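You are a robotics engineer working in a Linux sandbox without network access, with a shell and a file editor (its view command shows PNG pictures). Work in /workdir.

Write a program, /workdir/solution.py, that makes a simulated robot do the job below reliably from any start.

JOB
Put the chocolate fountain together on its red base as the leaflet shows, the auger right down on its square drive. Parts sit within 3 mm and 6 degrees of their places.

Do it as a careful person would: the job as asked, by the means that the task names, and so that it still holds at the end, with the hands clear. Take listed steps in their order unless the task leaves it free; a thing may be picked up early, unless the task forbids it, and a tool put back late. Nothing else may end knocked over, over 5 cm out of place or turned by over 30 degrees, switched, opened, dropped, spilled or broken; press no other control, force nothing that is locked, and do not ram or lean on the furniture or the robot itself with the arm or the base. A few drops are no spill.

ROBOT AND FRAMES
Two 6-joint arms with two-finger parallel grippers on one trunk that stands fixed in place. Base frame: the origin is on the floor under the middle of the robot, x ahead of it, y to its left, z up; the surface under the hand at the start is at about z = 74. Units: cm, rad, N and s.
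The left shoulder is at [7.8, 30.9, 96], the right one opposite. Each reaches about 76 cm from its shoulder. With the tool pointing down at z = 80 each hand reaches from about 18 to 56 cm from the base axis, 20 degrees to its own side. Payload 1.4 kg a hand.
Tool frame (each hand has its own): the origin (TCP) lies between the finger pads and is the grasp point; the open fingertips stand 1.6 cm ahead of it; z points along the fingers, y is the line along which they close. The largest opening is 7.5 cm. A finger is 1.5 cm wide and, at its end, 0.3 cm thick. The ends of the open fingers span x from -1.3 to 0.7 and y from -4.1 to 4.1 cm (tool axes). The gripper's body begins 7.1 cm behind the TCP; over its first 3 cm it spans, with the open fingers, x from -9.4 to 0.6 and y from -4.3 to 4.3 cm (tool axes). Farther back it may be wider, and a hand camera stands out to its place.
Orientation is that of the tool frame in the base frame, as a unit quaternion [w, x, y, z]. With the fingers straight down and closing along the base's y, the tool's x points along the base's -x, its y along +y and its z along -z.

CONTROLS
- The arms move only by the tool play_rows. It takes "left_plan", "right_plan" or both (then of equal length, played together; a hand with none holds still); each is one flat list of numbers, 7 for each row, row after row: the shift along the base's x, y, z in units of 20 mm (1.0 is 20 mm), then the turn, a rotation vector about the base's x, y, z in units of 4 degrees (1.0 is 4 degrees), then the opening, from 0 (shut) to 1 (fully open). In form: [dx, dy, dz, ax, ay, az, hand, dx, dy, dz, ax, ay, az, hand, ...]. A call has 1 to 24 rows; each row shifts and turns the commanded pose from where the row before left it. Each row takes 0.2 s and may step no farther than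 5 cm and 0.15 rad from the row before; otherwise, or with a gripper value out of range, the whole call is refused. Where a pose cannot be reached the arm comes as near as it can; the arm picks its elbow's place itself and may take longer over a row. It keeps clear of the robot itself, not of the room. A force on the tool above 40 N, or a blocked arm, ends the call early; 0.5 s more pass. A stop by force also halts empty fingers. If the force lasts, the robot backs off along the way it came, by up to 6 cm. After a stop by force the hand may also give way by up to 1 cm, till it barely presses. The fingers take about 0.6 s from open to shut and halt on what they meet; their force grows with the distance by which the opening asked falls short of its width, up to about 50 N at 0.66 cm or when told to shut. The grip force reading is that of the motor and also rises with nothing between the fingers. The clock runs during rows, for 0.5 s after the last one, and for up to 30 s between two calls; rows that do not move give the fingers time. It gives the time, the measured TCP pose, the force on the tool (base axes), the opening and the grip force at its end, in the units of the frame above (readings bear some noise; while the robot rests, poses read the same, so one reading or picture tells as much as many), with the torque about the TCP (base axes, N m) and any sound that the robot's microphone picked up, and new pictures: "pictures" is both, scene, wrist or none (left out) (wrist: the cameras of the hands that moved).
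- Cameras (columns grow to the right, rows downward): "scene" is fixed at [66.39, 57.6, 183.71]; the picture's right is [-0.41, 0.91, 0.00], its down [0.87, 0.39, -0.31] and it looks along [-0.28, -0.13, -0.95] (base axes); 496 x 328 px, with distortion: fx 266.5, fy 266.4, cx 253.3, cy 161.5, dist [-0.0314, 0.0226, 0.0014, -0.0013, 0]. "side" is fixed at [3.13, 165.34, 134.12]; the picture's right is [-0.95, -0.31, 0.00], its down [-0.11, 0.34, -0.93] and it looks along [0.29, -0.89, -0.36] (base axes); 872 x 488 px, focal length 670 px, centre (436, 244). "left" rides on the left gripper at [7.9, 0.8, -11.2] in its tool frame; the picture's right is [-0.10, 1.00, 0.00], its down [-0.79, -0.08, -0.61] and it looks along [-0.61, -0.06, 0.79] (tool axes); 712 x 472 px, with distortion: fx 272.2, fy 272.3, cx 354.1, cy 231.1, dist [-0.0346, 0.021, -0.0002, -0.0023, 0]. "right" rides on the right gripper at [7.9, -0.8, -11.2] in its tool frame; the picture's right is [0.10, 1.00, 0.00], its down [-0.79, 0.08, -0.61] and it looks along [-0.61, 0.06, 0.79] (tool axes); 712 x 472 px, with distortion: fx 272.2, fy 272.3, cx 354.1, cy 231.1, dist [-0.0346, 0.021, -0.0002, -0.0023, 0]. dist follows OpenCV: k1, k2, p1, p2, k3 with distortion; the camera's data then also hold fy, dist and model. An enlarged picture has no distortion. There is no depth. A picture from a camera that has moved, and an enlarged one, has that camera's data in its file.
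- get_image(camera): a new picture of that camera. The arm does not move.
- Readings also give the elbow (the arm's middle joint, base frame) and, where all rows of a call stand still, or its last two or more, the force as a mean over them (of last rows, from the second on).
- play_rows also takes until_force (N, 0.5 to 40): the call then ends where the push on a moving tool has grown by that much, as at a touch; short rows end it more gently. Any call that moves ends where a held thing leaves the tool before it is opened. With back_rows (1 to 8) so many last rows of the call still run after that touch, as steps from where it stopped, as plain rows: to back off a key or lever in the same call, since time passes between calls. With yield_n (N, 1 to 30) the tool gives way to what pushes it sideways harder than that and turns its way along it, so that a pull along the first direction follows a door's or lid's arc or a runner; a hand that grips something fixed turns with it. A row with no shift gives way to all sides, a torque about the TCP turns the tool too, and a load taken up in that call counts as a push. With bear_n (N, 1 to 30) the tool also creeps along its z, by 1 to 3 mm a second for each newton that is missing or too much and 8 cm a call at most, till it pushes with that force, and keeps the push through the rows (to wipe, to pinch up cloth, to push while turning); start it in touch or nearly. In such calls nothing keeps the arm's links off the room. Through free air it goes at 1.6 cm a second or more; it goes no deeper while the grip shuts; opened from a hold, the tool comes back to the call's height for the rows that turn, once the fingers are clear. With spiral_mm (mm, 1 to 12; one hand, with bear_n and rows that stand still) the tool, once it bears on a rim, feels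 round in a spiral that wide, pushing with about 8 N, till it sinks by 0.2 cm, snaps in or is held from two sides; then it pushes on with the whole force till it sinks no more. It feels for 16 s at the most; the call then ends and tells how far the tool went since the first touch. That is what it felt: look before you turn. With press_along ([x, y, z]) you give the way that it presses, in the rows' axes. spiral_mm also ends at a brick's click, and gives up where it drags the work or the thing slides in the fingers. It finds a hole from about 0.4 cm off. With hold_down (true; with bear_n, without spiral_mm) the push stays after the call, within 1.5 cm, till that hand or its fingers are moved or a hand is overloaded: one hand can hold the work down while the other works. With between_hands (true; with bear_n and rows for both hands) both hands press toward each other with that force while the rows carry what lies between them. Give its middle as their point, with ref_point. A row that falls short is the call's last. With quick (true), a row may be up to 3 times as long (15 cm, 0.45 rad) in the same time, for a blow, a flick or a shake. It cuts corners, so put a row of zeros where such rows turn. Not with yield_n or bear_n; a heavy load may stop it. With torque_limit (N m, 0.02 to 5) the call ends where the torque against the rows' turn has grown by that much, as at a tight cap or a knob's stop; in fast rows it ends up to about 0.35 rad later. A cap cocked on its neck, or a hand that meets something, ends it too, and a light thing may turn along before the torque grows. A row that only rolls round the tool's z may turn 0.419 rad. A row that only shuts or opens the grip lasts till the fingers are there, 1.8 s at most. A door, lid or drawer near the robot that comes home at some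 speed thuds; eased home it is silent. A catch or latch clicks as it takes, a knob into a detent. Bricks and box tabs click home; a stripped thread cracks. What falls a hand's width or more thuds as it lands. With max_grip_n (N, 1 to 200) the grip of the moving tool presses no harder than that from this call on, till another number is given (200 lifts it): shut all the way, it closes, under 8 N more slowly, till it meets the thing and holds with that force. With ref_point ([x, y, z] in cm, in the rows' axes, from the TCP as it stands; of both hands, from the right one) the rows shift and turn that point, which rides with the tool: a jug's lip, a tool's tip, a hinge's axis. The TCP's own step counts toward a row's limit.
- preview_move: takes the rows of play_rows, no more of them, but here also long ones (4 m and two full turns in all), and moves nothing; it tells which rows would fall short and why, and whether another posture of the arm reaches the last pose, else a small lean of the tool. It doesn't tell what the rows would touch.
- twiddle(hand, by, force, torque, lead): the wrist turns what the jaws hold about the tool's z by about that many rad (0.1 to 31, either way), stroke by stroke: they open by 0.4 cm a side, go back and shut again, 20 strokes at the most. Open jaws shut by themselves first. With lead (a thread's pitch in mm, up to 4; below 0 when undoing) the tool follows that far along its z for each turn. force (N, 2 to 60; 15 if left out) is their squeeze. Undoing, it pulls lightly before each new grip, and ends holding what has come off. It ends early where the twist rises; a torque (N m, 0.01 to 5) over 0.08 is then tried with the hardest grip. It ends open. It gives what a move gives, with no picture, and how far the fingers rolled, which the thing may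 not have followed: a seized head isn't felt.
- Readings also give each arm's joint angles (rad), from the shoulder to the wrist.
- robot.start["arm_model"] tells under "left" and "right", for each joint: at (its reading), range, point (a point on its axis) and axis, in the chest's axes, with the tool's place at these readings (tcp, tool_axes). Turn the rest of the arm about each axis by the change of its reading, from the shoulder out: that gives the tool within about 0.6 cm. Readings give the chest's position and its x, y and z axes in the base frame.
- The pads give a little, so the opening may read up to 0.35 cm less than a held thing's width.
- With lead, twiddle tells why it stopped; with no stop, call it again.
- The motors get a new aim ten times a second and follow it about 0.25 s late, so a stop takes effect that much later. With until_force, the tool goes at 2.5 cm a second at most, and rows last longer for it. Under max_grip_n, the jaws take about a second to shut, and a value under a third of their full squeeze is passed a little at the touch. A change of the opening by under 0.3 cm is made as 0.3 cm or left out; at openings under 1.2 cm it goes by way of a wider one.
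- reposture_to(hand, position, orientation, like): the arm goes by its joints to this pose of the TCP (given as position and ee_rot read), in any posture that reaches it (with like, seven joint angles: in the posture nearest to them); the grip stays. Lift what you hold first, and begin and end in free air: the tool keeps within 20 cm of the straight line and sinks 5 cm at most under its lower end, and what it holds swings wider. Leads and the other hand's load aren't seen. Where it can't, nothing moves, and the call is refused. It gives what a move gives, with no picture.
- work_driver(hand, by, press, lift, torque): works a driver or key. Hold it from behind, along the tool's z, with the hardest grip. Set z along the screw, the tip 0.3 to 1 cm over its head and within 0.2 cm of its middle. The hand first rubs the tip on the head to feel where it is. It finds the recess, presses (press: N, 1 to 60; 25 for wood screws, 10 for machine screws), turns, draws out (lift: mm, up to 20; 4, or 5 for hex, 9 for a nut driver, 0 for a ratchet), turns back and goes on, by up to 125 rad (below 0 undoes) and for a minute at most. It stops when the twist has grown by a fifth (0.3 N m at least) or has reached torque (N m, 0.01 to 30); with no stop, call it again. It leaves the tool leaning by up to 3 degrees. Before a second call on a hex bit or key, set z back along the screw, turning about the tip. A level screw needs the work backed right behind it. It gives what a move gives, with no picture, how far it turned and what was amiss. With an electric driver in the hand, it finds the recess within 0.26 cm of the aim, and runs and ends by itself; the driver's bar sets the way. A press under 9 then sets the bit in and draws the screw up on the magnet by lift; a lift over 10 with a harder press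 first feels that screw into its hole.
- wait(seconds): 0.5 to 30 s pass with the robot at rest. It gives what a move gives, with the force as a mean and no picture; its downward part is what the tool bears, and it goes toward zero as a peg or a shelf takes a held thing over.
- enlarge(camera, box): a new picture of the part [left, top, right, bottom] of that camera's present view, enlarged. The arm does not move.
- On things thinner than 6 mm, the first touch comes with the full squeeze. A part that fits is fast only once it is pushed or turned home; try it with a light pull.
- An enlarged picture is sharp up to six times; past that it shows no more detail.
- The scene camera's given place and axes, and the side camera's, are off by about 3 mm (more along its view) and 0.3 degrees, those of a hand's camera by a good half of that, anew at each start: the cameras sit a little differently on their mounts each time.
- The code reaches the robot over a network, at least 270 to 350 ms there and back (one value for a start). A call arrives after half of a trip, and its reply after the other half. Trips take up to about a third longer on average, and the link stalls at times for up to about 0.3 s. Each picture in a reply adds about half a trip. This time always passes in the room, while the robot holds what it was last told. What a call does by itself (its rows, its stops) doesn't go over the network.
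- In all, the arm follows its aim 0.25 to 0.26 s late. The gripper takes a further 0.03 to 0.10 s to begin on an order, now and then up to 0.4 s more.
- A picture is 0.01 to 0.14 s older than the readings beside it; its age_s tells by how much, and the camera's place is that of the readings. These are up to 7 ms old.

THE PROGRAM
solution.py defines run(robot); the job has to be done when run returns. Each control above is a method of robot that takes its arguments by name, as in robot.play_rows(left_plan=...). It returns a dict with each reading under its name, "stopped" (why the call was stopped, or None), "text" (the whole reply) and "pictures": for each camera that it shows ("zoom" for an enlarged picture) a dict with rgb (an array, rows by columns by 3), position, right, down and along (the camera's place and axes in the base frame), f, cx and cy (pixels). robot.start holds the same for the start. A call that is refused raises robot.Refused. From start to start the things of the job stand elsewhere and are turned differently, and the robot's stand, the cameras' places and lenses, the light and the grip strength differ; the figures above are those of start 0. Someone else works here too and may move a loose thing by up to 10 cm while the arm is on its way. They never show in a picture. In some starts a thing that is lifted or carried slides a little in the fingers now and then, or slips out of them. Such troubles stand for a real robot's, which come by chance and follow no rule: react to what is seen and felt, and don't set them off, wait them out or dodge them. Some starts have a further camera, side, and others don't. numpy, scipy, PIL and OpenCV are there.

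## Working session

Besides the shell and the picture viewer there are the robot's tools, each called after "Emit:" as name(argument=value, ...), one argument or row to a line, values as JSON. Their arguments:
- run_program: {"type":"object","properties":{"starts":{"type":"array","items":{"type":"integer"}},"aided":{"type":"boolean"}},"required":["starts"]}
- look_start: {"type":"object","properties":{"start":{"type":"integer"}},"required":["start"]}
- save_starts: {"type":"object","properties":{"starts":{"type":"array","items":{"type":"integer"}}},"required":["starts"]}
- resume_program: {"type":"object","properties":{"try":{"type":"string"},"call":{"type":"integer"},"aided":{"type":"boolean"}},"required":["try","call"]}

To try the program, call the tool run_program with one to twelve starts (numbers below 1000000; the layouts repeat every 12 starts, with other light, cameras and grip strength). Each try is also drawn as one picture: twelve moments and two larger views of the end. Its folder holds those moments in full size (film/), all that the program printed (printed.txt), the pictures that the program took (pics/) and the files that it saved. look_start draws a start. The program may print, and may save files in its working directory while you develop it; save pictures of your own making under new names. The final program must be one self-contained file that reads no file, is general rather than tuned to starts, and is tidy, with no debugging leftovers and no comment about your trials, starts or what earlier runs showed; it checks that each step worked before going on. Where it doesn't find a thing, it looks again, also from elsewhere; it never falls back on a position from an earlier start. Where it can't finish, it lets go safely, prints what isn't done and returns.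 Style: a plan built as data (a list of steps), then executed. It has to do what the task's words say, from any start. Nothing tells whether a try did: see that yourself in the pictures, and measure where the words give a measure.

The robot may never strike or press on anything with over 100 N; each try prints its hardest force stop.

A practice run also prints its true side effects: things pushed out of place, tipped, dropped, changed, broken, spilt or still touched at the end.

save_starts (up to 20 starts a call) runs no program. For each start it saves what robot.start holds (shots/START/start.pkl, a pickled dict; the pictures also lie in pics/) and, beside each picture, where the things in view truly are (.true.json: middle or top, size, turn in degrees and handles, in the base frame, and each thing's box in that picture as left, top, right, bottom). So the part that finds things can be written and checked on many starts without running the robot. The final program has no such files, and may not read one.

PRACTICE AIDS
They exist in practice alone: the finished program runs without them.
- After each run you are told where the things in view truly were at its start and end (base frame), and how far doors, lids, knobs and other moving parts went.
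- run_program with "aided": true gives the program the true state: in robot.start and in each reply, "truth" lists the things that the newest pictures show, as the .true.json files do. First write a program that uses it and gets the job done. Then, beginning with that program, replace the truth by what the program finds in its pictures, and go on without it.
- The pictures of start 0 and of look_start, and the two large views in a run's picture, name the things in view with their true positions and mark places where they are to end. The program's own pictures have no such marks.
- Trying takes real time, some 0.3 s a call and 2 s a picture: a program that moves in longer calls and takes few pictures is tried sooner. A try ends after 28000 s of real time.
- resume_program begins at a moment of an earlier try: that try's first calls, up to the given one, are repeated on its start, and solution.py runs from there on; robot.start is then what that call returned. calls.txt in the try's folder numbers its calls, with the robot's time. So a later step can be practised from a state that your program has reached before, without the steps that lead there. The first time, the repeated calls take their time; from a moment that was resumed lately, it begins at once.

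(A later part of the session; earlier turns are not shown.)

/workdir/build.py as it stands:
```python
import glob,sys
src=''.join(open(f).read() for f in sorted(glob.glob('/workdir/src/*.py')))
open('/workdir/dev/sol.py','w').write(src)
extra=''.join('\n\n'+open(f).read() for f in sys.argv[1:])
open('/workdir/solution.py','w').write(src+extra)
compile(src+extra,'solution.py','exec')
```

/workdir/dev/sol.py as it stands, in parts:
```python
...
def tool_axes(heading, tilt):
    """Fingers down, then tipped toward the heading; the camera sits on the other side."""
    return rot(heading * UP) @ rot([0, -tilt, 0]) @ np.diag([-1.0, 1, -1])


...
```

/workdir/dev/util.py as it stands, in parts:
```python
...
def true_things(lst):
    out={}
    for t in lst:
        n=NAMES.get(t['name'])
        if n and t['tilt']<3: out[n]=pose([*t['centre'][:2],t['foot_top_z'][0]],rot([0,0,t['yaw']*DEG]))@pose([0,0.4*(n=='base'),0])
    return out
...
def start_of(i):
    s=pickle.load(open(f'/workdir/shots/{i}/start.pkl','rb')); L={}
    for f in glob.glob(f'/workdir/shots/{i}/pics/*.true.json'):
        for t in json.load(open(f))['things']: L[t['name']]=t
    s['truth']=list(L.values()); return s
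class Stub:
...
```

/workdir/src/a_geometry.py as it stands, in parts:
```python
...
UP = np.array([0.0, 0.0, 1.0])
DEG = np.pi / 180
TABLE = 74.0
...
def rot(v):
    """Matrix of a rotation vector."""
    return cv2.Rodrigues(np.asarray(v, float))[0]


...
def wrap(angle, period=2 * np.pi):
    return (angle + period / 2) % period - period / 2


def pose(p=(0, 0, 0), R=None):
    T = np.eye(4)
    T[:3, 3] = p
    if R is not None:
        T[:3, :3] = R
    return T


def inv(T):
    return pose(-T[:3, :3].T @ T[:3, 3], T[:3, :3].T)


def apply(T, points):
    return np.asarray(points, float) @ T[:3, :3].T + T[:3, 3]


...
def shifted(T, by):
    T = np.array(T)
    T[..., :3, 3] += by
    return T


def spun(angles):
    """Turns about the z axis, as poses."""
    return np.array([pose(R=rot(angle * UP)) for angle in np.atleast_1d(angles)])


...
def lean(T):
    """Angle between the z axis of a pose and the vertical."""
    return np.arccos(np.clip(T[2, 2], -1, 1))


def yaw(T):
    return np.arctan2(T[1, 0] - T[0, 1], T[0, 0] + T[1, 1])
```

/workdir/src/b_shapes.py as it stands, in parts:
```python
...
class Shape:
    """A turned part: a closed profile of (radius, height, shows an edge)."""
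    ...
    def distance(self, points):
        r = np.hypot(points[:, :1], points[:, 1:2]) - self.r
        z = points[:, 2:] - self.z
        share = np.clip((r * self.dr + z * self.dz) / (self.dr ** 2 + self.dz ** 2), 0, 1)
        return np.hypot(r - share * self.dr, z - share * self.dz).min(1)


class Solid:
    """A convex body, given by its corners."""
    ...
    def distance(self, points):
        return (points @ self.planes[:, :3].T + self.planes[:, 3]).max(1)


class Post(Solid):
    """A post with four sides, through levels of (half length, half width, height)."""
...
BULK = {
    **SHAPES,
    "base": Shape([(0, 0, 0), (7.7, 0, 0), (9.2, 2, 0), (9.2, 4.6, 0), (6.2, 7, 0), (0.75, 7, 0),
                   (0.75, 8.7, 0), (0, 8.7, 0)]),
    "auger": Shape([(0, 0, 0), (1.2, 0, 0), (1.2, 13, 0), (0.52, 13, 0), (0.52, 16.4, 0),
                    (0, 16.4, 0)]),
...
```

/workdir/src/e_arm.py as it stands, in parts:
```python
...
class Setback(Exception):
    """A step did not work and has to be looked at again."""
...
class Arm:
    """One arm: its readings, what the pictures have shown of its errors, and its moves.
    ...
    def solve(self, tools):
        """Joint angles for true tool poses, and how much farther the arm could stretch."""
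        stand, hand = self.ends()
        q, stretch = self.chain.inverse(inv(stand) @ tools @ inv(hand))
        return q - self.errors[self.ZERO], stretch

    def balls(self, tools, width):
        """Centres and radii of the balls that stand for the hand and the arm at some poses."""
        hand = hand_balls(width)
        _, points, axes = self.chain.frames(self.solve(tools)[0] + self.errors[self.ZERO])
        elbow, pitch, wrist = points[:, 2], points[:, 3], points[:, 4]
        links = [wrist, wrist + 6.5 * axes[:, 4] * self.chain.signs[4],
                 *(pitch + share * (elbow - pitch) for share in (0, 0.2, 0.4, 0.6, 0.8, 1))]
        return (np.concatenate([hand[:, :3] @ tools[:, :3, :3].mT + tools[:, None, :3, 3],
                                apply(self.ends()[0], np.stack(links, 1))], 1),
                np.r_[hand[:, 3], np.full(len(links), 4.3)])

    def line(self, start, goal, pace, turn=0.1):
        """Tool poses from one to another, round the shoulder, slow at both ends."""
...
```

View /workdir/pics/m1.png

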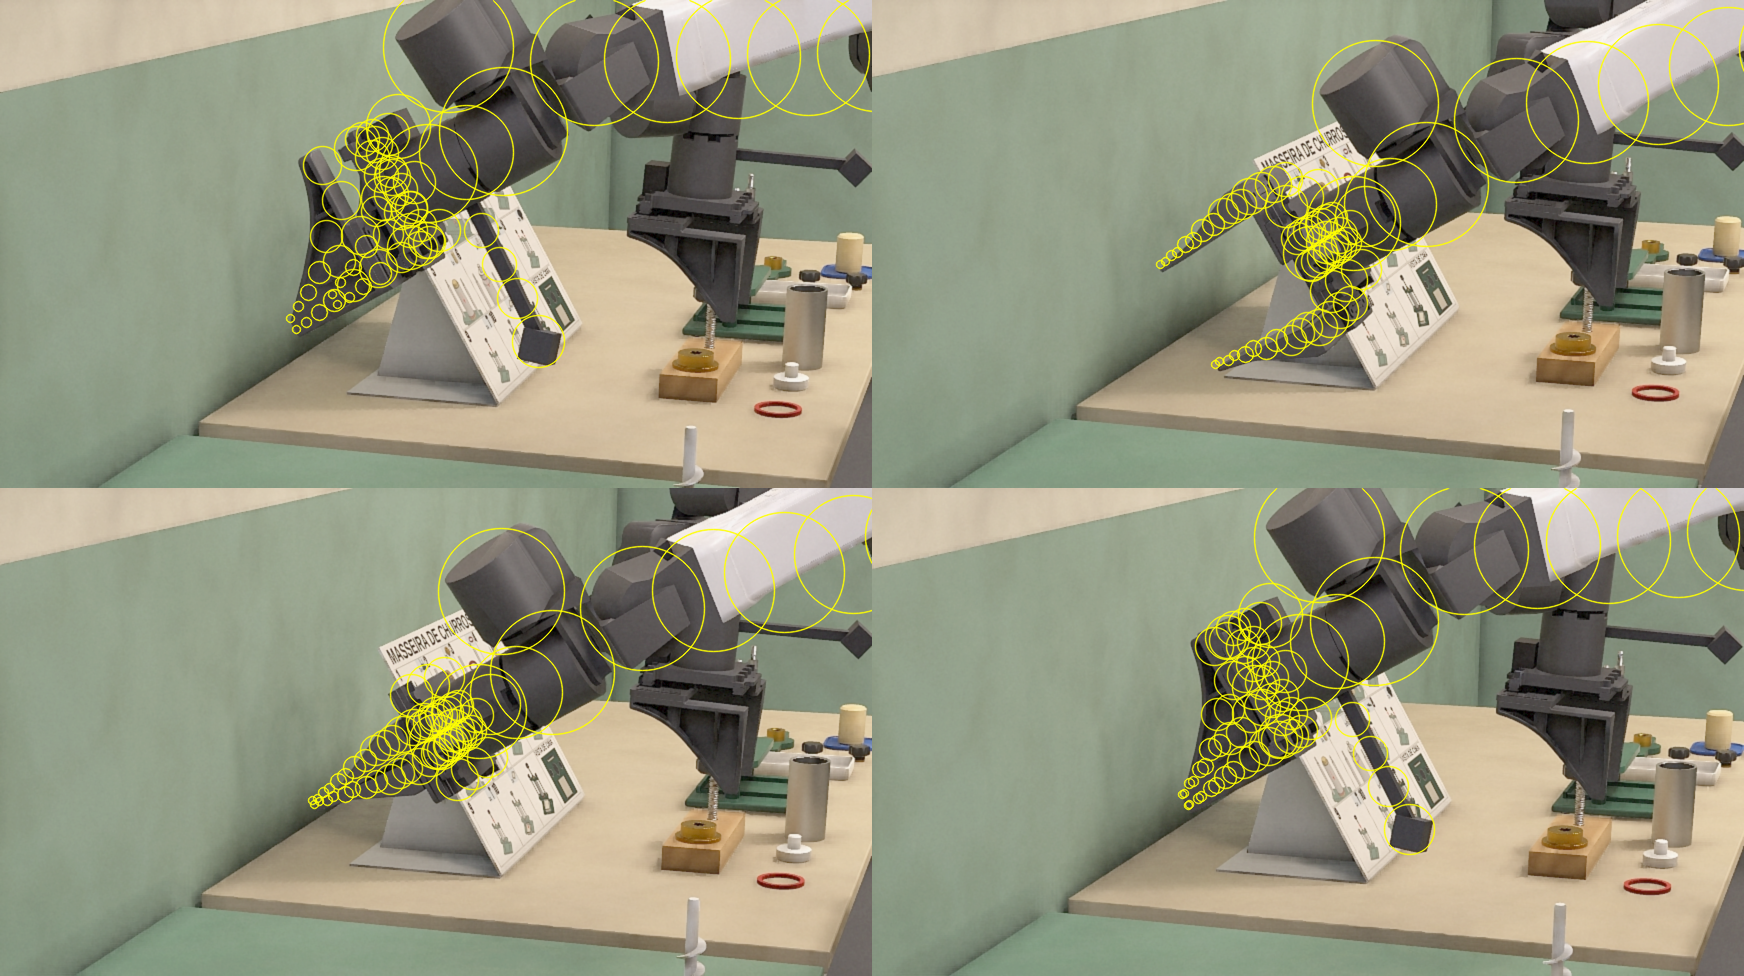

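```bash
cd /workdir && sed -i 's/tools\[:, :3, :3\]\.mT + tools/tools[:, :3, :3].swapaxes(1, 2) + tools/' src/e_arm.py && cat > src/d_plan.py <<'EOF'


# ---------------------------------------------------------------- the plan

# A grip: the height on the part's axis, the point of the finger that goes there, the part's
# width at that height, and the hand's tilts from the axis (degrees), the most favoured first.
Grip = namedtuple("Grip", "height touch width tilts")
CORNER, PAD, TIP = (0.7, 0, 1.6), (-0.2, 0, 0.5), (0.2, 0, 1.3)

# A step: the part, the height of its foot over the base's when it is home, the heights of its
# foot at which it may catch on the way down, and the ways to hold it.
Step = namedtuple("Step", "part seat gates grips")

PLAN = [
    Step("bowl", 7.0, (9.8, 8.3), [Grip(0.65, CORNER, 3.3, (38, 44, 30, 50, 20, 56))]),
    Step("auger", 8.7, (10.2, 9.7), [Grip(14.9, PAD, 1.04, (32, 25, 40, 15, 48, 56, 5, 70))]),
    Step("tower", 7.4, (25.1, 21.7, 20.0, 8.8), [Grip(10.6, PAD, 3.8, (45, 51, 38, 57, 65, 75))]),
    Step("large", 11.4, (25.1, 21.1, 17.6, 14.5), [Grip(2.25, CORNER, 5.1, (54, 58, 45, 30, 15))]),
    Step("middle", 14.55, (25.1, 21.1, 17.6), [Grip(2.25, CORNER, 4.6, (45, 52, 38, 58, 25, 10))]),
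    Step("small", 17.65, (25.1, 21.1), [Grip(2.25, CORNER, 4.1, (45, 52, 38, 56, 60, 25, 10))]),
    Step("crown", 21.7, (25.1, 22.8), [Grip(2.7, PAD, 5.4, (42, 48, 34, 54, 22, 10)),
                                       Grip(2.7, TIP, 5.4, (57, 60))]),
]
EOF
cat > src/f_planner.py <<'EOF'


# ---------------------------------------------------------------- planning

TURNS = np.arange(36) * 10 * DEG
OPENING = 2.2
ENTRY = 8.0
COLUMN = Shape([(0, 0, 0), (6, 0, 0), (6, 14, 0), (0, 14, 0)])
ROBOT = [(Post([(12, 52, 0), (12, 52, 7)]), pose([3.7, 0, 82.4])),
         (COLUMN, pose([6, 30, 88])), (COLUMN, pose([6, -30, 88]))]

Choice = namedtuple("Choice", "cost arm grasp grip")


def backed(tools, by):
    """Tool poses drawn back along the fingers."""
    return tools @ pose([0, 0, -by])


def seat_of(step, poses):
    """Where a part is to end."""
    guide = "drive" if step.part == "auger" and "drive" in poses else "base"
    return pose([*poses["base"][:2, 3], poses["base"][2, 3] + step.seat],
                rot(yaw(poses[guide]) * UP))


def rise_of(step, T, poses):
    """How far a part has to be lifted from a pose to come free."""
    on_base = np.hypot(*(T[:2, 3] - poses["base"][:2, 3])) < 2
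    return max(2.6, on_base * (poses["base"][2, 3] + step.gates[0] + 1.3 - T[2, 3]))


def grasps_of(step):
    """Tool poses in the part's frame, by kind and turn; each kind's cost and grip."""
    kinds = [(grip, tilt) for grip in step.grips for tilt in grip.tilts]
    first = np.array([pose([0, 0, grip.height], tool_axes(0, tilt * DEG)) @ pose(np.negative(grip.touch))
                      for grip, tilt in kinds])
    return spun(TURNS) @ first[:, None], 0.25 * np.arange(len(kinds)), [grip for grip, _ in kinds]


def room(arm, tools, width, poses, close=(), load=None):
    """The least gap that each tool pose leaves: to the things, and to the table and close things."""
    centres, radii = arm.balls(tools, width)
    if load is not None:
        shape, hold = load
        rims = np.vstack([spun(TURNS[::2])[:, :3, :3] @ (r, 0, z) for r, z in zip(shape.r, shape.z) if r])
        points = apply(hold, rims) @ tools[:, :3, :3].swapaxes(1, 2) + tools[:, None, :3, 3]
        centres, radii = np.concatenate([centres, points], 1), np.r_[radii, np.full(len(rims), 0.1)]
    gaps = np.array([np.full(len(tools), 9.0), (centres[..., 2] - radii).min(1) - TABLE])
    for name, shape, T in [*((n, BULK[n], T) for n, T in poses.items()), *((None, *r) for r in ROBOT)]:
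        own = apply(inv(T), centres)
        near = (np.hypot(own[..., 0], own[..., 1]) - radii < shape.radius + 5) & (
            abs(own[..., 2] - shape.height / 2) - radii < shape.height / 2 + 5)
        gap = np.full(near.shape, 9.0)
        gap[near] = shape.distance(own[near])
        kind = int(name in close)
        gaps[kind] = np.minimum(gaps[kind], (gap - radii).min(1))
    return gaps


def strain(arm, tools):
    """The cost of the arm's postures; infinite where it cannot take them."""
    q, stretch = arm.solve(tools)
    leeway = np.minimum(q - arm.chain.limits[0], arm.chain.limits[1] - q).min(1)
    cost = (0.8 / np.maximum(stretch, 0.1) + 0.1 / np.maximum(leeway, 0.01)
            + 0.6 * (q[:, 4] - np.pi / 2) ** 2 + 0.2 * q[:, 5] ** 2)
    return np.where((stretch > 0.15) & (leeway > 0.05), cost, np.inf)


def handling(arm, step, T, tools, width, poses):
    """The cost of taking or leaving a part at a pose with each of some tool poses."""
    rise = rise_of(step, T, poses)
    others = {name: P for name, P in poses.items() if name != step.part}
    close = [step.part, *(name for name, P in others.items() if np.hypot(*(P - T)[:2, 3]) < 2)]
    ways = [(backed(tools, by), {**others, step.part: T}) for by in (0, ENTRY / 2, ENTRY)]
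    ways += [(shifted(tools, share * rise * UP), others) for share in (0.5, 1)]
    cost = np.max([strain(arm, way) for way, _ in ways], 0)
    cost[abs(tools[:, 2, 1]) > 0.1] = np.inf
    crowding = np.zeros(len(tools))
    for way, things in ways:
        free = np.isfinite(cost + crowding)
        if free.any():
            wide, tight = room(arm, way[free], min(width + OPENING, arm.WIDEST), things, close)
            crowding[free] = np.maximum(crowding[free], np.where(
                (wide > 0.6) & (tight > 0), 0.6 * np.maximum(2.5 - wide, 0) ** 2, np.inf))
    return cost + crowding


def grasp_costs(arm, step, T, poses, wanted=None):
    """The cost of handling a part at a pose, by kind of grasp and turn."""
    grasps, _, grips = grasps_of(step)
    costs = np.full(grasps.shape[:2], np.inf)
    for grip in step.grips:
        kinds = np.array([g is grip for g in grips]) & (True if wanted is None else wanted)
        if kinds.any():
            costs[kinds] = handling(arm, step, T, (T @ grasps[kinds]).reshape(-1, 4, 4), grip.width,
                                    poses).reshape(-1, len(TURNS))
    return costs


def cheapest(arm, step, costs):
    grasps, liking, grips = grasps_of(step)
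    costs = costs + liking[:, None]
    kind, turn = np.unravel_index(costs.argmin(), costs.shape)
    return Choice(costs[kind, turn], arm, grasps[kind, turn], grips[kind])


def seating_costs(arm, step, poses):
    """The cost of putting a part in its place, by the grasp that holds it."""
    costs = grasp_costs(arm, step, seat_of(step, poses), poses)
    period = len(TURNS) // 4 if step.part == "auger" and "drive" in poses else 1
    return np.min([np.roll(costs, k, 1) for k in range(0, len(TURNS), period)], 0)


def direct_way(step, T, poses, seating):
    """The best grasp that takes a part from a pose straight to its place."""
    return min((cheapest(arm, step, costs + grasp_costs(arm, step, T, poses, np.isfinite(costs).any(1)))
                for arm, costs in seating.items()), key=lambda choice: choice.cost)


def free_spots(step, poses, ground):
    """Upright poses for a part on the table's known ground, clear of the other things."""
    radius = BULK[step.part].radius
    spots = np.array([(x, y, TABLE) for x in np.arange(20, 80, 3.0) for y in np.arange(-60, 90, 3.0)])
    spots = spots[ground.distance(spots) < -min(radius, 3.5)]
    for name, T in poses.items():
        for height in (0.5, 2, 4) if name != step.part else ():
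            spots = spots[BULK[name].distance(apply(inv(T), spots + height * UP)) > radius + 2]
            spots = spots[np.hypot(*(spots - T[:3, 3])[:, :2].T) > radius + 2]
    return spots


def way_round(arms, step, poses, later, ground):
    """The best grasp and spot for first moving a part to where it can be taken later on."""
    T = poses[step.part]
    seating = {arm: seating_costs(arm, step, later) for arm in arms}
    taking = {arm: grasp_costs(arm, step, T, poses) for arm in arms}
    able = [arm for arm in arms if np.isfinite(taking[arm]).any()]
    placing = [arm for arm in arms if np.isfinite(seating[arm]).any()]
    best = Choice(np.inf, None, None, None), None
    if not able or not placing:
        return best
    spots = free_spots(step, poses, ground)
    awkward = sum(np.min([np.maximum(abs(np.hypot(*(spots - arm.chain.hub)[:, :2].T) - 48) - 10, 0)
                          for arm in group], 0) for group in (able, placing))
    order = np.argsort(awkward + 0.15 * np.linalg.norm(spots - T[:3, 3], axis=1))
    for rank, spot in enumerate(spots[order][:60]):
        if rank >= 12 and best[0].cost < np.inf:
            break
        onward = direct_way(step, pose(spot), later, seating).cost
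        for arm in able if onward < best[0].cost else ():
            leaving = grasp_costs(arm, step, pose(spot), poses, np.isfinite(taking[arm]).any(1))
            choice = cheapest(arm, step, taking[arm] + leaving.min(1)[:, None] + onward)
            if choice.cost < best[0].cost:
                best = choice, pose(spot)
    return best


def route(arm, start, goal, width, poses, load=None, margin=2.0):
    """The shortest of some paths over the things that keeps clear of them all."""
    hub = arm.chain.hub

    def raised(T, height, radius):
        out = (T[:3, 3] - hub) * [1, 1, 0]
        return shifted(T, (height - T[2, 3]) * UP + out * min(0, radius / np.linalg.norm(out) - 1))

    def gaps(path):
        wide, low = room(arm, path, width, poses, load=load)
        return np.minimum(wide, low + 0.5)

    ways = [[]]
    for radius, height in product((99, 62, 54, 46, 38), np.arange(max(start[2, 3], goal[2, 3]), 122, 3)):
        ends = [raised(T, height, radius) for T in (start, goal)]
        ways += [ends, ends[:1], ends[1:]]
    ways = [[start, *way, goal] for way in ways]
    ways.sort(key=lambda way: np.linalg.norm(np.diff(np.array(way)[:, :3, 3], axis=0), axis=1).sum())
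    at_ends, best = gaps(np.array([start, goal])), (-np.inf, None)
    for way in ways:
        if not np.isfinite(strain(arm, np.array(way[1:]))).all():
            continue
        path = np.vstack([arm.line(a, b, 2.2) for a, b in zip(way, way[1:]) if not np.allclose(a, b)]
                         or [goal[None]])
        if np.isfinite(strain(arm, path[min(3, len(path) - 1):])).all():
            need = np.min([gap - 0.3 + 0.15 * np.linalg.norm(path[:, :3, 3] - T[:3, 3], axis=1)
                           for gap, T in zip(at_ends, (start, goal))], 0)
            spare = (gaps(path) - np.minimum(need, margin)).min()
            if spare >= 0:
                return path
            best = max(best, (spare, path), key=lambda option: option[0])
    if best[0] < -0.5 * margin:
        raise Setback(f"the {arm.side} arm finds no free way")
    return best[1]
EOF
python3 build.py && cd dev && cat > plantest.py <<'EOF'
from util import *
import sys
def layout(i):
    s=start_of(i); P=true_things(s['truth'])
    if 'tower' not in P: P['tower']=pose([33.1,-24.3,76.2],rot([0,0,-93*DEG])@rot([0,94*DEG,0])@rot([0,0,0]))@pose([0,0,-7.7])
    return s,P
def ground_of(P):
    return Solid([(*apply(T,[BULK[n].radius*np.cos(a)*(n!='board'),BULK[n].radius*np.sin(a)*(n!='board'),0])[:2],z) for n,T in P.items() for a in TURNS for z in(0,200)])
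def desc(c,T):
    G=T@c.grasp; b=np.arctan2(*(G[:2,3]-c.arm.chain.hub[:2])[::-1])
    return f"{c.arm.side[0]} t{np.arccos(-c.grasp[2,2])/DEG:.0f} h{wrap(np.arctan2(-G[0,1],G[1,1])-b)/DEG:.0f} c{c.cost:.1f}"
if __name__=='__main__':
  for i in map(int,sys.argv[1:]):
    t0=time.time(); s,P=layout(i); arms=[Arm(Stub(s),x) for x in('left','right')]; ground=ground_of(P); out=[]
    for k,step in enumerate(PLAN):
        later=dict(P)
        for st in PLAN[k:]:
            seating={a:seating_costs(a,st,later) for a in arms}
            c=direct_way(st,later[st.part],later,seating)
            if c.cost>7:
                c2,spot=way_round(arms,st,P,later,ground)
                if c2.cost<c.cost+3 and spot is not None:
                    out.append(f"[stage {st.part} (was {c.cost:.1f}) {desc(c2,P[st.part])} -> {spot[:2,3]}]"); P[st.part]=later[st.part]=spot
            later[st.part]=seat_of(st,later)
        c=direct_way(step,P[step.part],P,{a:seating_costs(a,step,P) for a in arms})
        out.append(f"{step.part}: {desc(c,P[step.part])}")
        P[step.part]=seat_of(step,P)
    print(i,f'{time.time()-t0:.0f}s',' | '.join(out),flush=True)
EOF
(python3 plantest.py 0 1 2 3 4 5 > /tmp/a.txt 2>&1 &  python3 plantest.py 6 7 8 9 10 11 > /tmp/b.txt 2>&1; wait); cat /tmp/a.txt /tmp/b.txt
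```

```text
0 1s bowl: l t38 h-12 c0.3 | auger: l t32 h-30 c0.7 | tower: l t45 h45 c1.2 | large: l t45 h2 c1.3 | middle: l t45 h-2 c0.3 | small: l t45 h30 c0.5 | crown: l t57 h-0 c2.3
1 1s bowl: l t38 h-0 c0.4 | auger: l t32 h-13 c0.5 | tower: l t45 h33 c2.2 | large: l t45 h-2 c0.9 | middle: l t45 h12 c0.4 | small: l t45 h-46 c0.8 | crown: l t48 h75 c3.9
2 2s bowl: l t38 h2 c0.4 | auger: l t32 h0 c0.5 | tower: l t45 h-5 c0.5 | large: r t54 h-19 c0.5 | middle: l t45 h5 c0.4 | small: r t52 h-4 c0.7 | crown: l t42 h59 cinf
3 2s bowl: l t38 h1 c0.4 | auger: l t32 h3 c0.6 | tower: l t51 h0 c0.9 | large: r t54 h18 c0.8 | middle: r t52 h-40 c1.6 | small: r t52 h0 c0.8 | crown: l t42 h99 cinf
4 1s bowl: l t38 h-3 c0.3 | auger: l t32 h-51 c1.1 | tower: l t45 h-39 c1.0 | large: l t45 h2 c1.2 | middle: l t45 h1 c0.3 | small: l t45 h-43 c0.8 | crown: l t48 h-3 c0.9
5 2s bowl: l t38 h-0 c0.4 | auger: l t32 h-0 c0.6 | tower: l t45 h-10 c0.9 | large: l t54 h-6 c0.4 | middle: l t45 h4 c0.5 | small: l t60 h-30 c2.0 | crown: r t48 h57 c3.8
6 2s bowl: l t38 h3 c0.5 | auger: l t32 h2 c0.5 | tower: l t45 h2 c0.6 | large: r t54 h-19 c0.8 | middle: l t45 h4 c0.4 | small: r t52 h4 c1.1 | crown: l t42 h150 cinf
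7 2s bowl: l t38 h-0 c0.4 | auger: l t32 h-1 c0.5 | tower: l t45 h-3 c0.6 | large: l t54 h2 c0.4 | middle: l t52 h-4 c0.7 | small: r t56 h6 c1.5 | crown: l t42 h144 cinf
8 2s bowl: l t38 h5 c0.4 | auger: l t32 h-4 c0.5 | tower: r t57 h-99 c2.1 | large: r t54 h4 c0.4 | middle: l t45 h-24 c0.6 | small: r t60 h7 c1.7 | crown: l t42 h-31 cinf
9 1s bowl: l t38 h-3 c0.4 | auger: l t32 h-5 c0.4 | tower: l t45 h-37 c1.0 | large: l t45 h-4 c0.9 | middle: l t45 h-3 c0.3 | small: l t45 h57 c1.0 | crown: l t57 h4 c2.4
10 2s bowl: l t38 h-2 c0.4 | auger: l t32 h1 c0.6 | tower: l t45 h-2 c0.8 | large: r t54 h-4 c0.5 | middle: l t52 h0 c0.9 | small: r t52 h30 c1.0 | crown: l t60 h-26 c4.8
11 1s bowl: l t44 h-1 c0.7 | auger: l t32 h1 c0.7 | tower: l t51 h-21 c1.1 | large: l t54 h-3 c0.4 | middle: l t52 h3 c0.7 | small: r t52 h4 c0.9 | crown: r t60 h10 c4.2
```

```bash
cd /workdir && python3 - <<'EOF'
s=open('src/d_plan.py').read()
s=s.replace('''CORNER, PAD, TIP = (0.7, 0, 1.6), (-0.2, 0, 0.5), (0.2, 0, 1.3)''','''CORNER, PAD = (0.7, 0, 1.6), (-0.2, 0, 0.5)''')
s=s.replace('''# foot at which it may catch on the way down, and the ways to hold it.
Step = namedtuple("Step", "part seat gates grips")''','''# foot at which it may catch on the way down, the ways to hold it, and ways to pinch it with the
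# very fingertips that will do for sliding it nearer.
Step = namedtuple("Step", "part seat gates grips pinches", defaults=[()])''')
a=s.index('    Step("crown"')
s=s[:a]+'''    Step("crown", 21.7, (25.1, 22.8), [Grip(2.7, PAD, 5.4, (42, 48, 34, 54, 22, 10))],
         [Grip(2.7, (0.2 - 0.5 * short, 0, 1.3 + 0.87 * short), 5.4, (56, 60))
          for short in (0, 0.6, 1.2, 1.6, 2.0)]),
]
'''
open('src/d_plan.py','w').write(s)
s=open('src/f_planner.py').read()
s=s.replace('''    close = [step.part, *(name for name, P in others.items() if np.hypot(*(P - T)[:2, 3]) < 2)]
''','')
s=s.replace("things, close)\n","things, [step.part])\n").replace("(wide > 0.6) & (tight > 0), 0.6 * np.maximum(2.5 - wide, 0) ** 2","(wide > 0.5) & (tight > 0), 0.6 * np.maximum(2.2 - wide, 0) ** 2")
s=s.replace('''def free_spots(step, poses, ground):
    """Upright poses for a part on the table's known ground, clear of the other things."""
    radius = BULK[step.part].radius
    spots = np.array([(x, y, TABLE) for x in np.arange(20, 80, 3.0) for y in np.arange(-60, 90, 3.0)])
    spots = spots[ground.distance(spots) < -min(radius, 3.5)]
''','''def free_spots(step, poses, ground, spots):
    """Those spots that lie on the table's known ground and leave a part clear of other things."""
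    radius = BULK[step.part].radius
    spots = spots[ground.distance(spots) < 0.5 - min(radius, 3.5)]
''')
s=s.replace('''    spots = free_spots(step, poses, ground)
''','''    spots = free_spots(step, poses, ground, np.array(
        [(x, y, TABLE) for x in np.arange(20, 80, 3.0) for y in np.arange(-60, 90, 3.0)]))
''')
s=s.replace('''def route(''','''def way_nearer(arms, step, poses, ground):
    """The best pinch and spot for sliding a part to where a proper grasp reaches it."""
    T, pinching = poses[step.part], step._replace(grips=step.pinches)
    best = Choice(np.inf, None, None, None), None
    ring = np.vstack([spun(TURNS[::2])[:, :3, 0] * length for length in (2.5, 4.5, 7)])
    for arm in arms if step.pinches and lean(T) < 0.1 else ():
        taking = grasp_costs(arm, pinching, T, poses)
        kinds = np.isfinite(taking).any(1)
        for spot in free_spots(step, poses, ground, T[:3, 3] + ring) if kinds.any() else ():
            onward = min(cheapest(a, step, grasp_costs(a, step, pose(spot), poses)).cost for a in arms)
            if onward < best[0].cost:
                way = [shifted(T, share * (spot - T[:3, 3])) for share in (0.5, 1)]
                costs = np.max([grasp_costs(arm, pinching, P, poses, kinds) for P in way], 0)
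                choice = cheapest(arm, pinching, np.maximum(taking, costs) + onward)
                if choice.cost < best[0].cost:
                    best = choice, way[-1]
    return best


def route(''')
open('src/f_planner.py','w').write(s)
s=open('dev/plantest.py').read()
s=s.replace('''                c2,spot=way_round(arms,st,P,later,ground)
''','''                c2,spot=way_round(arms,st,P,later,ground)
                if spot is None:
                    c3,spot=way_nearer(arms,st,P,ground)
                    if spot is not None:
                        out.append(f"[drag {st.part} {desc(c3,P[st.part])} short {(c3.grip.touch[2]-1.3)/.87:.1f} by {(spot-P[st.part])[:2,3]}]"); P[st.part]=later[st.part]=spot
                        c=direct_way(st,later[st.part],later,seating)
                        c2,spot=way_round(arms,st,P,later,ground) if c.cost>7 else (c,None)
''')
open('dev/plantest.py','w').write(s)
EOF
python3 build.py; cd dev; (python3 plantest.py 0 1 2 3 4 5 > /tmp/a.txt 2>&1 &  python3 plantest.py 6 7 8 9 10 11 > /tmp/b.txt 2>&1; wait); cat /tmp/a.txt /tmp/b.txt
```

```text
0 2s [drag crown l t56 h-10 c2.8 short 0.0 by [-2.25 -3.9 ]] | bowl: l t38 h-12 c1.5 | auger: l t32 h-30 c0.7 | tower: l t45 h45 c1.3 | large: l t54 h54 c2.0 | middle: l t45 h-2 c0.8 | small: l t45 h30 c0.9 | crown: l t48 h-10 c0.9
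1 1s bowl: l t38 h-0 c1.5 | auger: l t32 h-13 c0.5 | tower: l t45 h33 c1.9 | large: l t54 h39 c1.5 | middle: l t45 h12 c0.8 | small: l t45 h-46 c1.2 | crown: l t48 h75 c3.3
2 2s bowl: l t38 h2 c1.6 | [drag crown l t60 h-12 c3.3 short 1.2 by [-3.5   6.06]] | auger: l t32 h0 c0.5 | tower: l t45 h-5 c0.7 | large: r t54 h-19 c1.0 | middle: l t45 h5 c0.9 | small: r t52 h-4 c1.2 | crown: l t54 h-5 c1.3
3 2s [drag crown l t60 h-22 c5.5 short 1.2 by [-3.45  2.89]] | [stage crown (was inf) l t54 h-23 c3.1 -> [53. 24.]] | bowl: l t38 h1 c1.7 | auger: l t32 h3 c0.6 | tower: l t51 h0 c1.0 | large: r t54 h18 c1.3 | middle: r t52 h-40 c2.0 | small: r t52 h0 c1.2 | crown: l t42 h-3 c0.4
4 1s bowl: l t38 h-3 c1.6 | auger: l t32 h20 c0.9 | tower: l t45 h-39 c1.2 | large: l t54 h74 c2.7 | middle: l t45 h1 c0.8 | small: l t45 h-43 c1.2 | crown: l t48 h-3 c0.9
5 1s bowl: l t38 h-0 c1.6 | auger: l t32 h-0 c0.6 | tower: l t45 h-10 c1.0 | large: l t54 h4 c0.9 | middle: l t45 h4 c0.9 | small: l t60 h-30 c2.4 | crown: r t48 h57 c3.2
6 3s bowl: l t38 h3 c1.7 | auger: l t32 h2 c0.5 | tower: l t45 h2 c0.8 | large: r t54 h-9 c1.2 | middle: l t45 h4 c0.9 | small: r t52 h4 c1.6 | crown: l t42 h150 cinf
7 2s bowl: l t38 h-0 c1.6 | [drag crown l t60 h4 c4.6 short 2.0 by [-6.58  2.39]] | auger: l t32 h-1 c0.5 | tower: l t45 h-3 c0.8 | large: l t54 h2 c0.8 | middle: l t52 h-4 c1.2 | small: r t56 h6 c1.9 | crown: l t48 h3 c1.2
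8 2s bowl: l t38 h5 c1.6 | [drag crown l t60 h-1 c4.7 short 2.0 by [-7.  0.]] | auger: l t32 h-4 c0.5 | tower: r t57 h-99 c2.1 | large: r t54 h4 c0.9 | middle: l t45 h-24 c0.9 | small: r t60 h7 c2.1 | crown: l t48 h0 c1.2
9 2s [drag crown l t60 h-6 c1.4 short 0.0 by [-3.5  -6.06]] | bowl: l t38 h-3 c1.6 | auger: l t32 h-5 c0.4 | tower: l t45 h-37 c1.2 | large: l t54 h36 c1.3 | middle: l t45 h-3 c0.8 | small: l t45 h57 c1.5 | crown: l t42 h-4 c0.7
10 3s [drag crown l t56 h-16 c5.0 short 1.6 by [-4.5  0. ]] | bowl: l t38 h-2 c1.6 | [drag crown l t60 h-45 c3.5 short 0.0 by [-1.22  6.89]] | auger: l t32 h1 c0.6 | tower: l t45 h-2 c1.0 | large: r t54 h-4 c1.0 | middle: l t52 h0 c1.3 | small: r t52 h20 c1.4 | crown: l t48 h-30 c1.0
11 2s [drag crown r t60 h-0 c4.1 short 0.0 by [-2.5  0. ]] | [stage crown (was inf) r t54 h-1 c3.3 -> [41. -6.]] | bowl: l t44 h-1 c1.9 | auger: l t32 h1 c0.7 | tower: l t51 h-21 c1.3 | large: r t54 h-5 c1.0 | middle: l t52 h3 c1.2 | small: r t52 h4 c1.4 | crown: l t42 h-4 c0.4
```

```bash
cd /workdir/dev && cat > an13.py <<'EOF'
from plantest import *
s,P=layout(6); a=Arm(Stub(s),'left'); st=PLAN[-1]; pin=st._replace(grips=st.pinches)
print({n:T[:2,3] for n,T in P.items()},yaw(P['base'])/DEG)
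for mounted in (0,1):
    if mounted: P['bowl']=seat_of(PLAN[0],P)
    G,_,grips=grasps_of(pin)
    for k in range(len(G)):
        tools=P['crown']@G[k]; c=strain(a,tools)
        for j in np.flatnonzero(np.isfinite(c)):
            print(mounted,k,j,round(c[j],1),{n:round(float(min(room(a,backed(tools[j:j+1],b),7.5,{n:P[n]})[0][0] for b in(0,4,8))),1) for n in('base','bowl','small')},[round(float(room(a,backed(tools[j:j+1],b),7.5,{n:P[n] for n in('base','bowl','small')})[0][0]),1) for b in (0,4,8)])
EOF
python3 an13.py
```

```text
{'base': array([51.65, 11.01]), 'bowl': array([67.6, 28.7]), 'auger': array([27.9, -6.1]), 'tower': array([35.1,  4.7]), 'large': array([ 46. , -13.8]), 'middle': array([ 32.3, -24.1]), 'small': array([66.8, -5.7]), 'crown': array([77.7, 12.2]), 'board': array([31.6, -2.6])} 39.0
0 5 20 4.5 {'base': 1.1, 'bowl': 0.5, 'small': 4.7} [0.5, 1.1, 1.1]
0 5 21 1.8 {'base': -1.7, 'bowl': 2.3, 'small': 4.7} [-0.1, -1.2, -1.7]
0 5 22 4.3 {'base': -1.6, 'bowl': 2.7, 'small': 4.7} [-1.6, -0.7, -0.8]
0 7 20 1.6 {'base': 1.0, 'bowl': 0.5, 'small': 4.7} [0.5, 1.0, 1.2]
0 7 21 1.1 {'base': -1.7, 'bowl': 2.1, 'small': 4.7} [-0.4, -1.0, -1.7]
0 7 22 1.6 {'base': -1.5, 'bowl': 2.5, 'small': 4.7} [-1.5, -0.9, -0.8]
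0 9 20 1.0 {'base': 0.9, 'bowl': 0.6, 'small': 4.7} [0.6, 0.9, 1.2]
0 9 21 0.8 {'base': -1.7, 'bowl': 1.9, 'small': 4.7} [-0.6, -0.9, -1.7]
0 9 22 1.0 {'base': -1.2, 'bowl': 2.4, 'small': 4.7} [-1.2, -1.1, -0.8]
1 5 20 4.5 {'base': 1.1, 'bowl': 0.8, 'small': 4.7} [2.3, 1.1, 0.8]
1 5 21 1.8 {'base': -1.7, 'bowl': -1.3, 'small': 4.7} [-0.1, -1.2, -1.7]
1 5 22 4.3 {'base': -1.6, 'bowl': -0.8, 'small': 4.7} [-1.6, -0.7, -0.8]
1 7 20 1.6 {'base': 1.0, 'bowl': 0.5, 'small': 4.7} [2.1, 1.0, 0.5]
1 7 21 1.1 {'base': -1.7, 'bowl': -1.4, 'small': 4.7} [-0.4, -1.0, -1.7]
1 7 22 1.6 {'base': -1.5, 'bowl': -1.0, 'small': 4.7} [-1.5, -1.0, -0.8]
1 9 20 1.0 {'base': 0.9, 'bowl': 0.2, 'small': 4.7} [1.9, 0.9, 0.2]
1 9 21 0.8 {'base': -1.7, 'bowl': -1.4, 'small': 4.7} [-0.6, -0.9, -1.7]
1 9 22 1.0 {'base': -1.2, 'bowl': -1.2, 'small': 4.7} [-1.2, -1.2, -0.8]
```

```bash
cd /workdir && python3 - <<'EOF'
s=open('src/f_planner.py').read()
s=s.replace('''ENTRY = 8.0
''','')
s=s.replace('''def backed(tools, by):
    """Tool poses drawn back along the fingers."""
    return tools @ pose([0, 0, -by])
''','''def backed(tools, share=1.0):
    """Tool poses drawn up and a little back, clear of what lay between the fingers."""
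    return shifted(tools, share * (6 * UP - tools[..., :3, 2] * [1.5, 1.5, 0]))
''')
s=s.replace("[(backed(tools, by), {**others, step.part: T}) for by in (0, ENTRY / 2, ENTRY)]","[(backed(tools, share), {**others, step.part: T}) for share in (0, 0.5, 1)]")
open('src/f_planner.py','w').write(s)
EOF
python3 build.py; cd dev; (python3 plantest.py 0 1 2 3 4 5 > /tmp/a.txt 2>&1 &  python3 plantest.py 6 7 8 9 10 11 > /tmp/b.txt 2>&1; wait); cat /tmp/a.txt /tmp/b.txt
```

```text
0 2s [drag crown l t60 h20 c2.6 short 0.0 by [-1.22 -6.89]] | bowl: l t38 h-2 c1.5 | auger: l t32 h21 c0.5 | tower: l t45 h45 c1.1 | large: l t54 h54 c1.7 | middle: l t45 h-2 c0.8 | small: l t45 h19 c0.8 | crown: l t48 h-7 c0.7
1 1s bowl: l t38 h-0 c1.5 | auger: l t32 h-3 c0.4 | tower: l t45 h33 c1.9 | large: l t54 h-22 c1.1 | middle: l t45 h12 c0.8 | small: l t45 h-26 c0.9 | crown: l t48 h85 c2.9
2 2s [drag crown l t60 h-1 c7.0 short 0.6 by [-1.92  1.61]] | bowl: l t38 h2 c1.6 | auger: l t32 h0 c0.5 | tower: l t45 h5 c0.7 | large: r t54 h-19 c0.9 | middle: l t45 h5 c0.9 | small: r t52 h-4 c1.2 | crown: l t54 h-2 c3.0
3 2s [drag crown l t60 h-22 c5.3 short 1.2 by [-3.45  2.89]] | [stage crown (was inf) l t54 h-23 c3.0 -> [53. 24.]] | bowl: l t38 h1 c1.7 | auger: l t32 h3 c0.9 | tower: l t51 h0 c1.0 | large: r t54 h-3 c1.0 | middle: r t52 h-40 c1.8 | small: r t52 h0 c1.2 | crown: l t42 h-3 c0.4
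4 1s bowl: l t38 h-3 c1.5 | auger: l t32 h-51 c0.8 | tower: l t45 h-39 c1.1 | large: l t54 h74 c2.1 | middle: l t45 h1 c0.8 | small: l t45 h-43 c1.1 | crown: l t48 h-3 c0.9
5 1s bowl: l t38 h-0 c1.6 | auger: l t32 h-0 c0.8 | tower: l t45 h0 c1.0 | large: l t54 h4 c0.9 | middle: l t45 h4 c0.9 | small: l t56 h-20 c2.0 | crown: r t48 h57 c3.2
6 2s bowl: l t38 h3 c1.7 | [drag crown l t60 h-10 c4.7 short 2.0 by [-5.36  4.5 ]] | auger: l t32 h2 c0.6 | tower: l t45 h2 c0.8 | large: r t54 h-9 c1.1 | middle: l t45 h4 c0.9 | small: r t52 h4 c1.6 | crown: l t54 h-13 c1.3
7 2s bowl: l t38 h-0 c1.6 | [drag crown l t60 h4 c4.5 short 2.0 by [-7.  0.]] | auger: l t32 h-1 c0.6 | tower: l t45 h-3 c0.8 | large: l t54 h2 c0.8 | middle: l t52 h-4 c1.2 | small: r t56 h-4 c1.9 | crown: l t48 h5 c1.2
8 2s bowl: l t38 h5 c1.6 | [drag crown l t60 h-1 c4.7 short 2.0 by [-7.  0.]] | auger: l t32 h-4 c0.5 | tower: r t57 h-99 c2.1 | large: r t54 h4 c0.8 | middle: l t45 h-13 c0.8 | small: r t60 h-4 c2.1 | crown: l t48 h0 c1.2
9 2s [drag crown l t60 h4 c1.2 short 0.0 by [-3.5  -6.06]] | bowl: l t38 h-3 c1.6 | auger: l t32 h-5 c0.4 | tower: l t45 h-37 c1.1 | large: l t54 h36 c1.1 | middle: l t45 h-3 c0.8 | small: l t45 h36 c1.2 | crown: l t42 h-4 c0.7
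10 2s [drag crown l t60 h-16 c4.7 short 0.0 by [-2.35  0.86]] | bowl: l t38 h-2 c1.6 | auger: l t32 h1 c0.8 | tower: l t45 h-2 c1.0 | large: r t54 h-4 c0.9 | middle: l t52 h0 c1.3 | small: r t52 h20 c1.4 | crown: l t54 h-16 c1.9
11 2s [drag crown r t60 h-0 c4.1 short 0.0 by [-2.5  0. ]] | [stage crown (was inf) r t54 h-1 c3.1 -> [41. -6.]] | bowl: l t44 h-1 c1.9 | auger: l t40 h1 c1.0 | tower: l t51 h-1 c1.1 | large: r t54 h-5 c1.0 | middle: l t52 h3 c1.2 | small: r t52 h4 c1.4 | crown: l t42 h-4 c0.4
```

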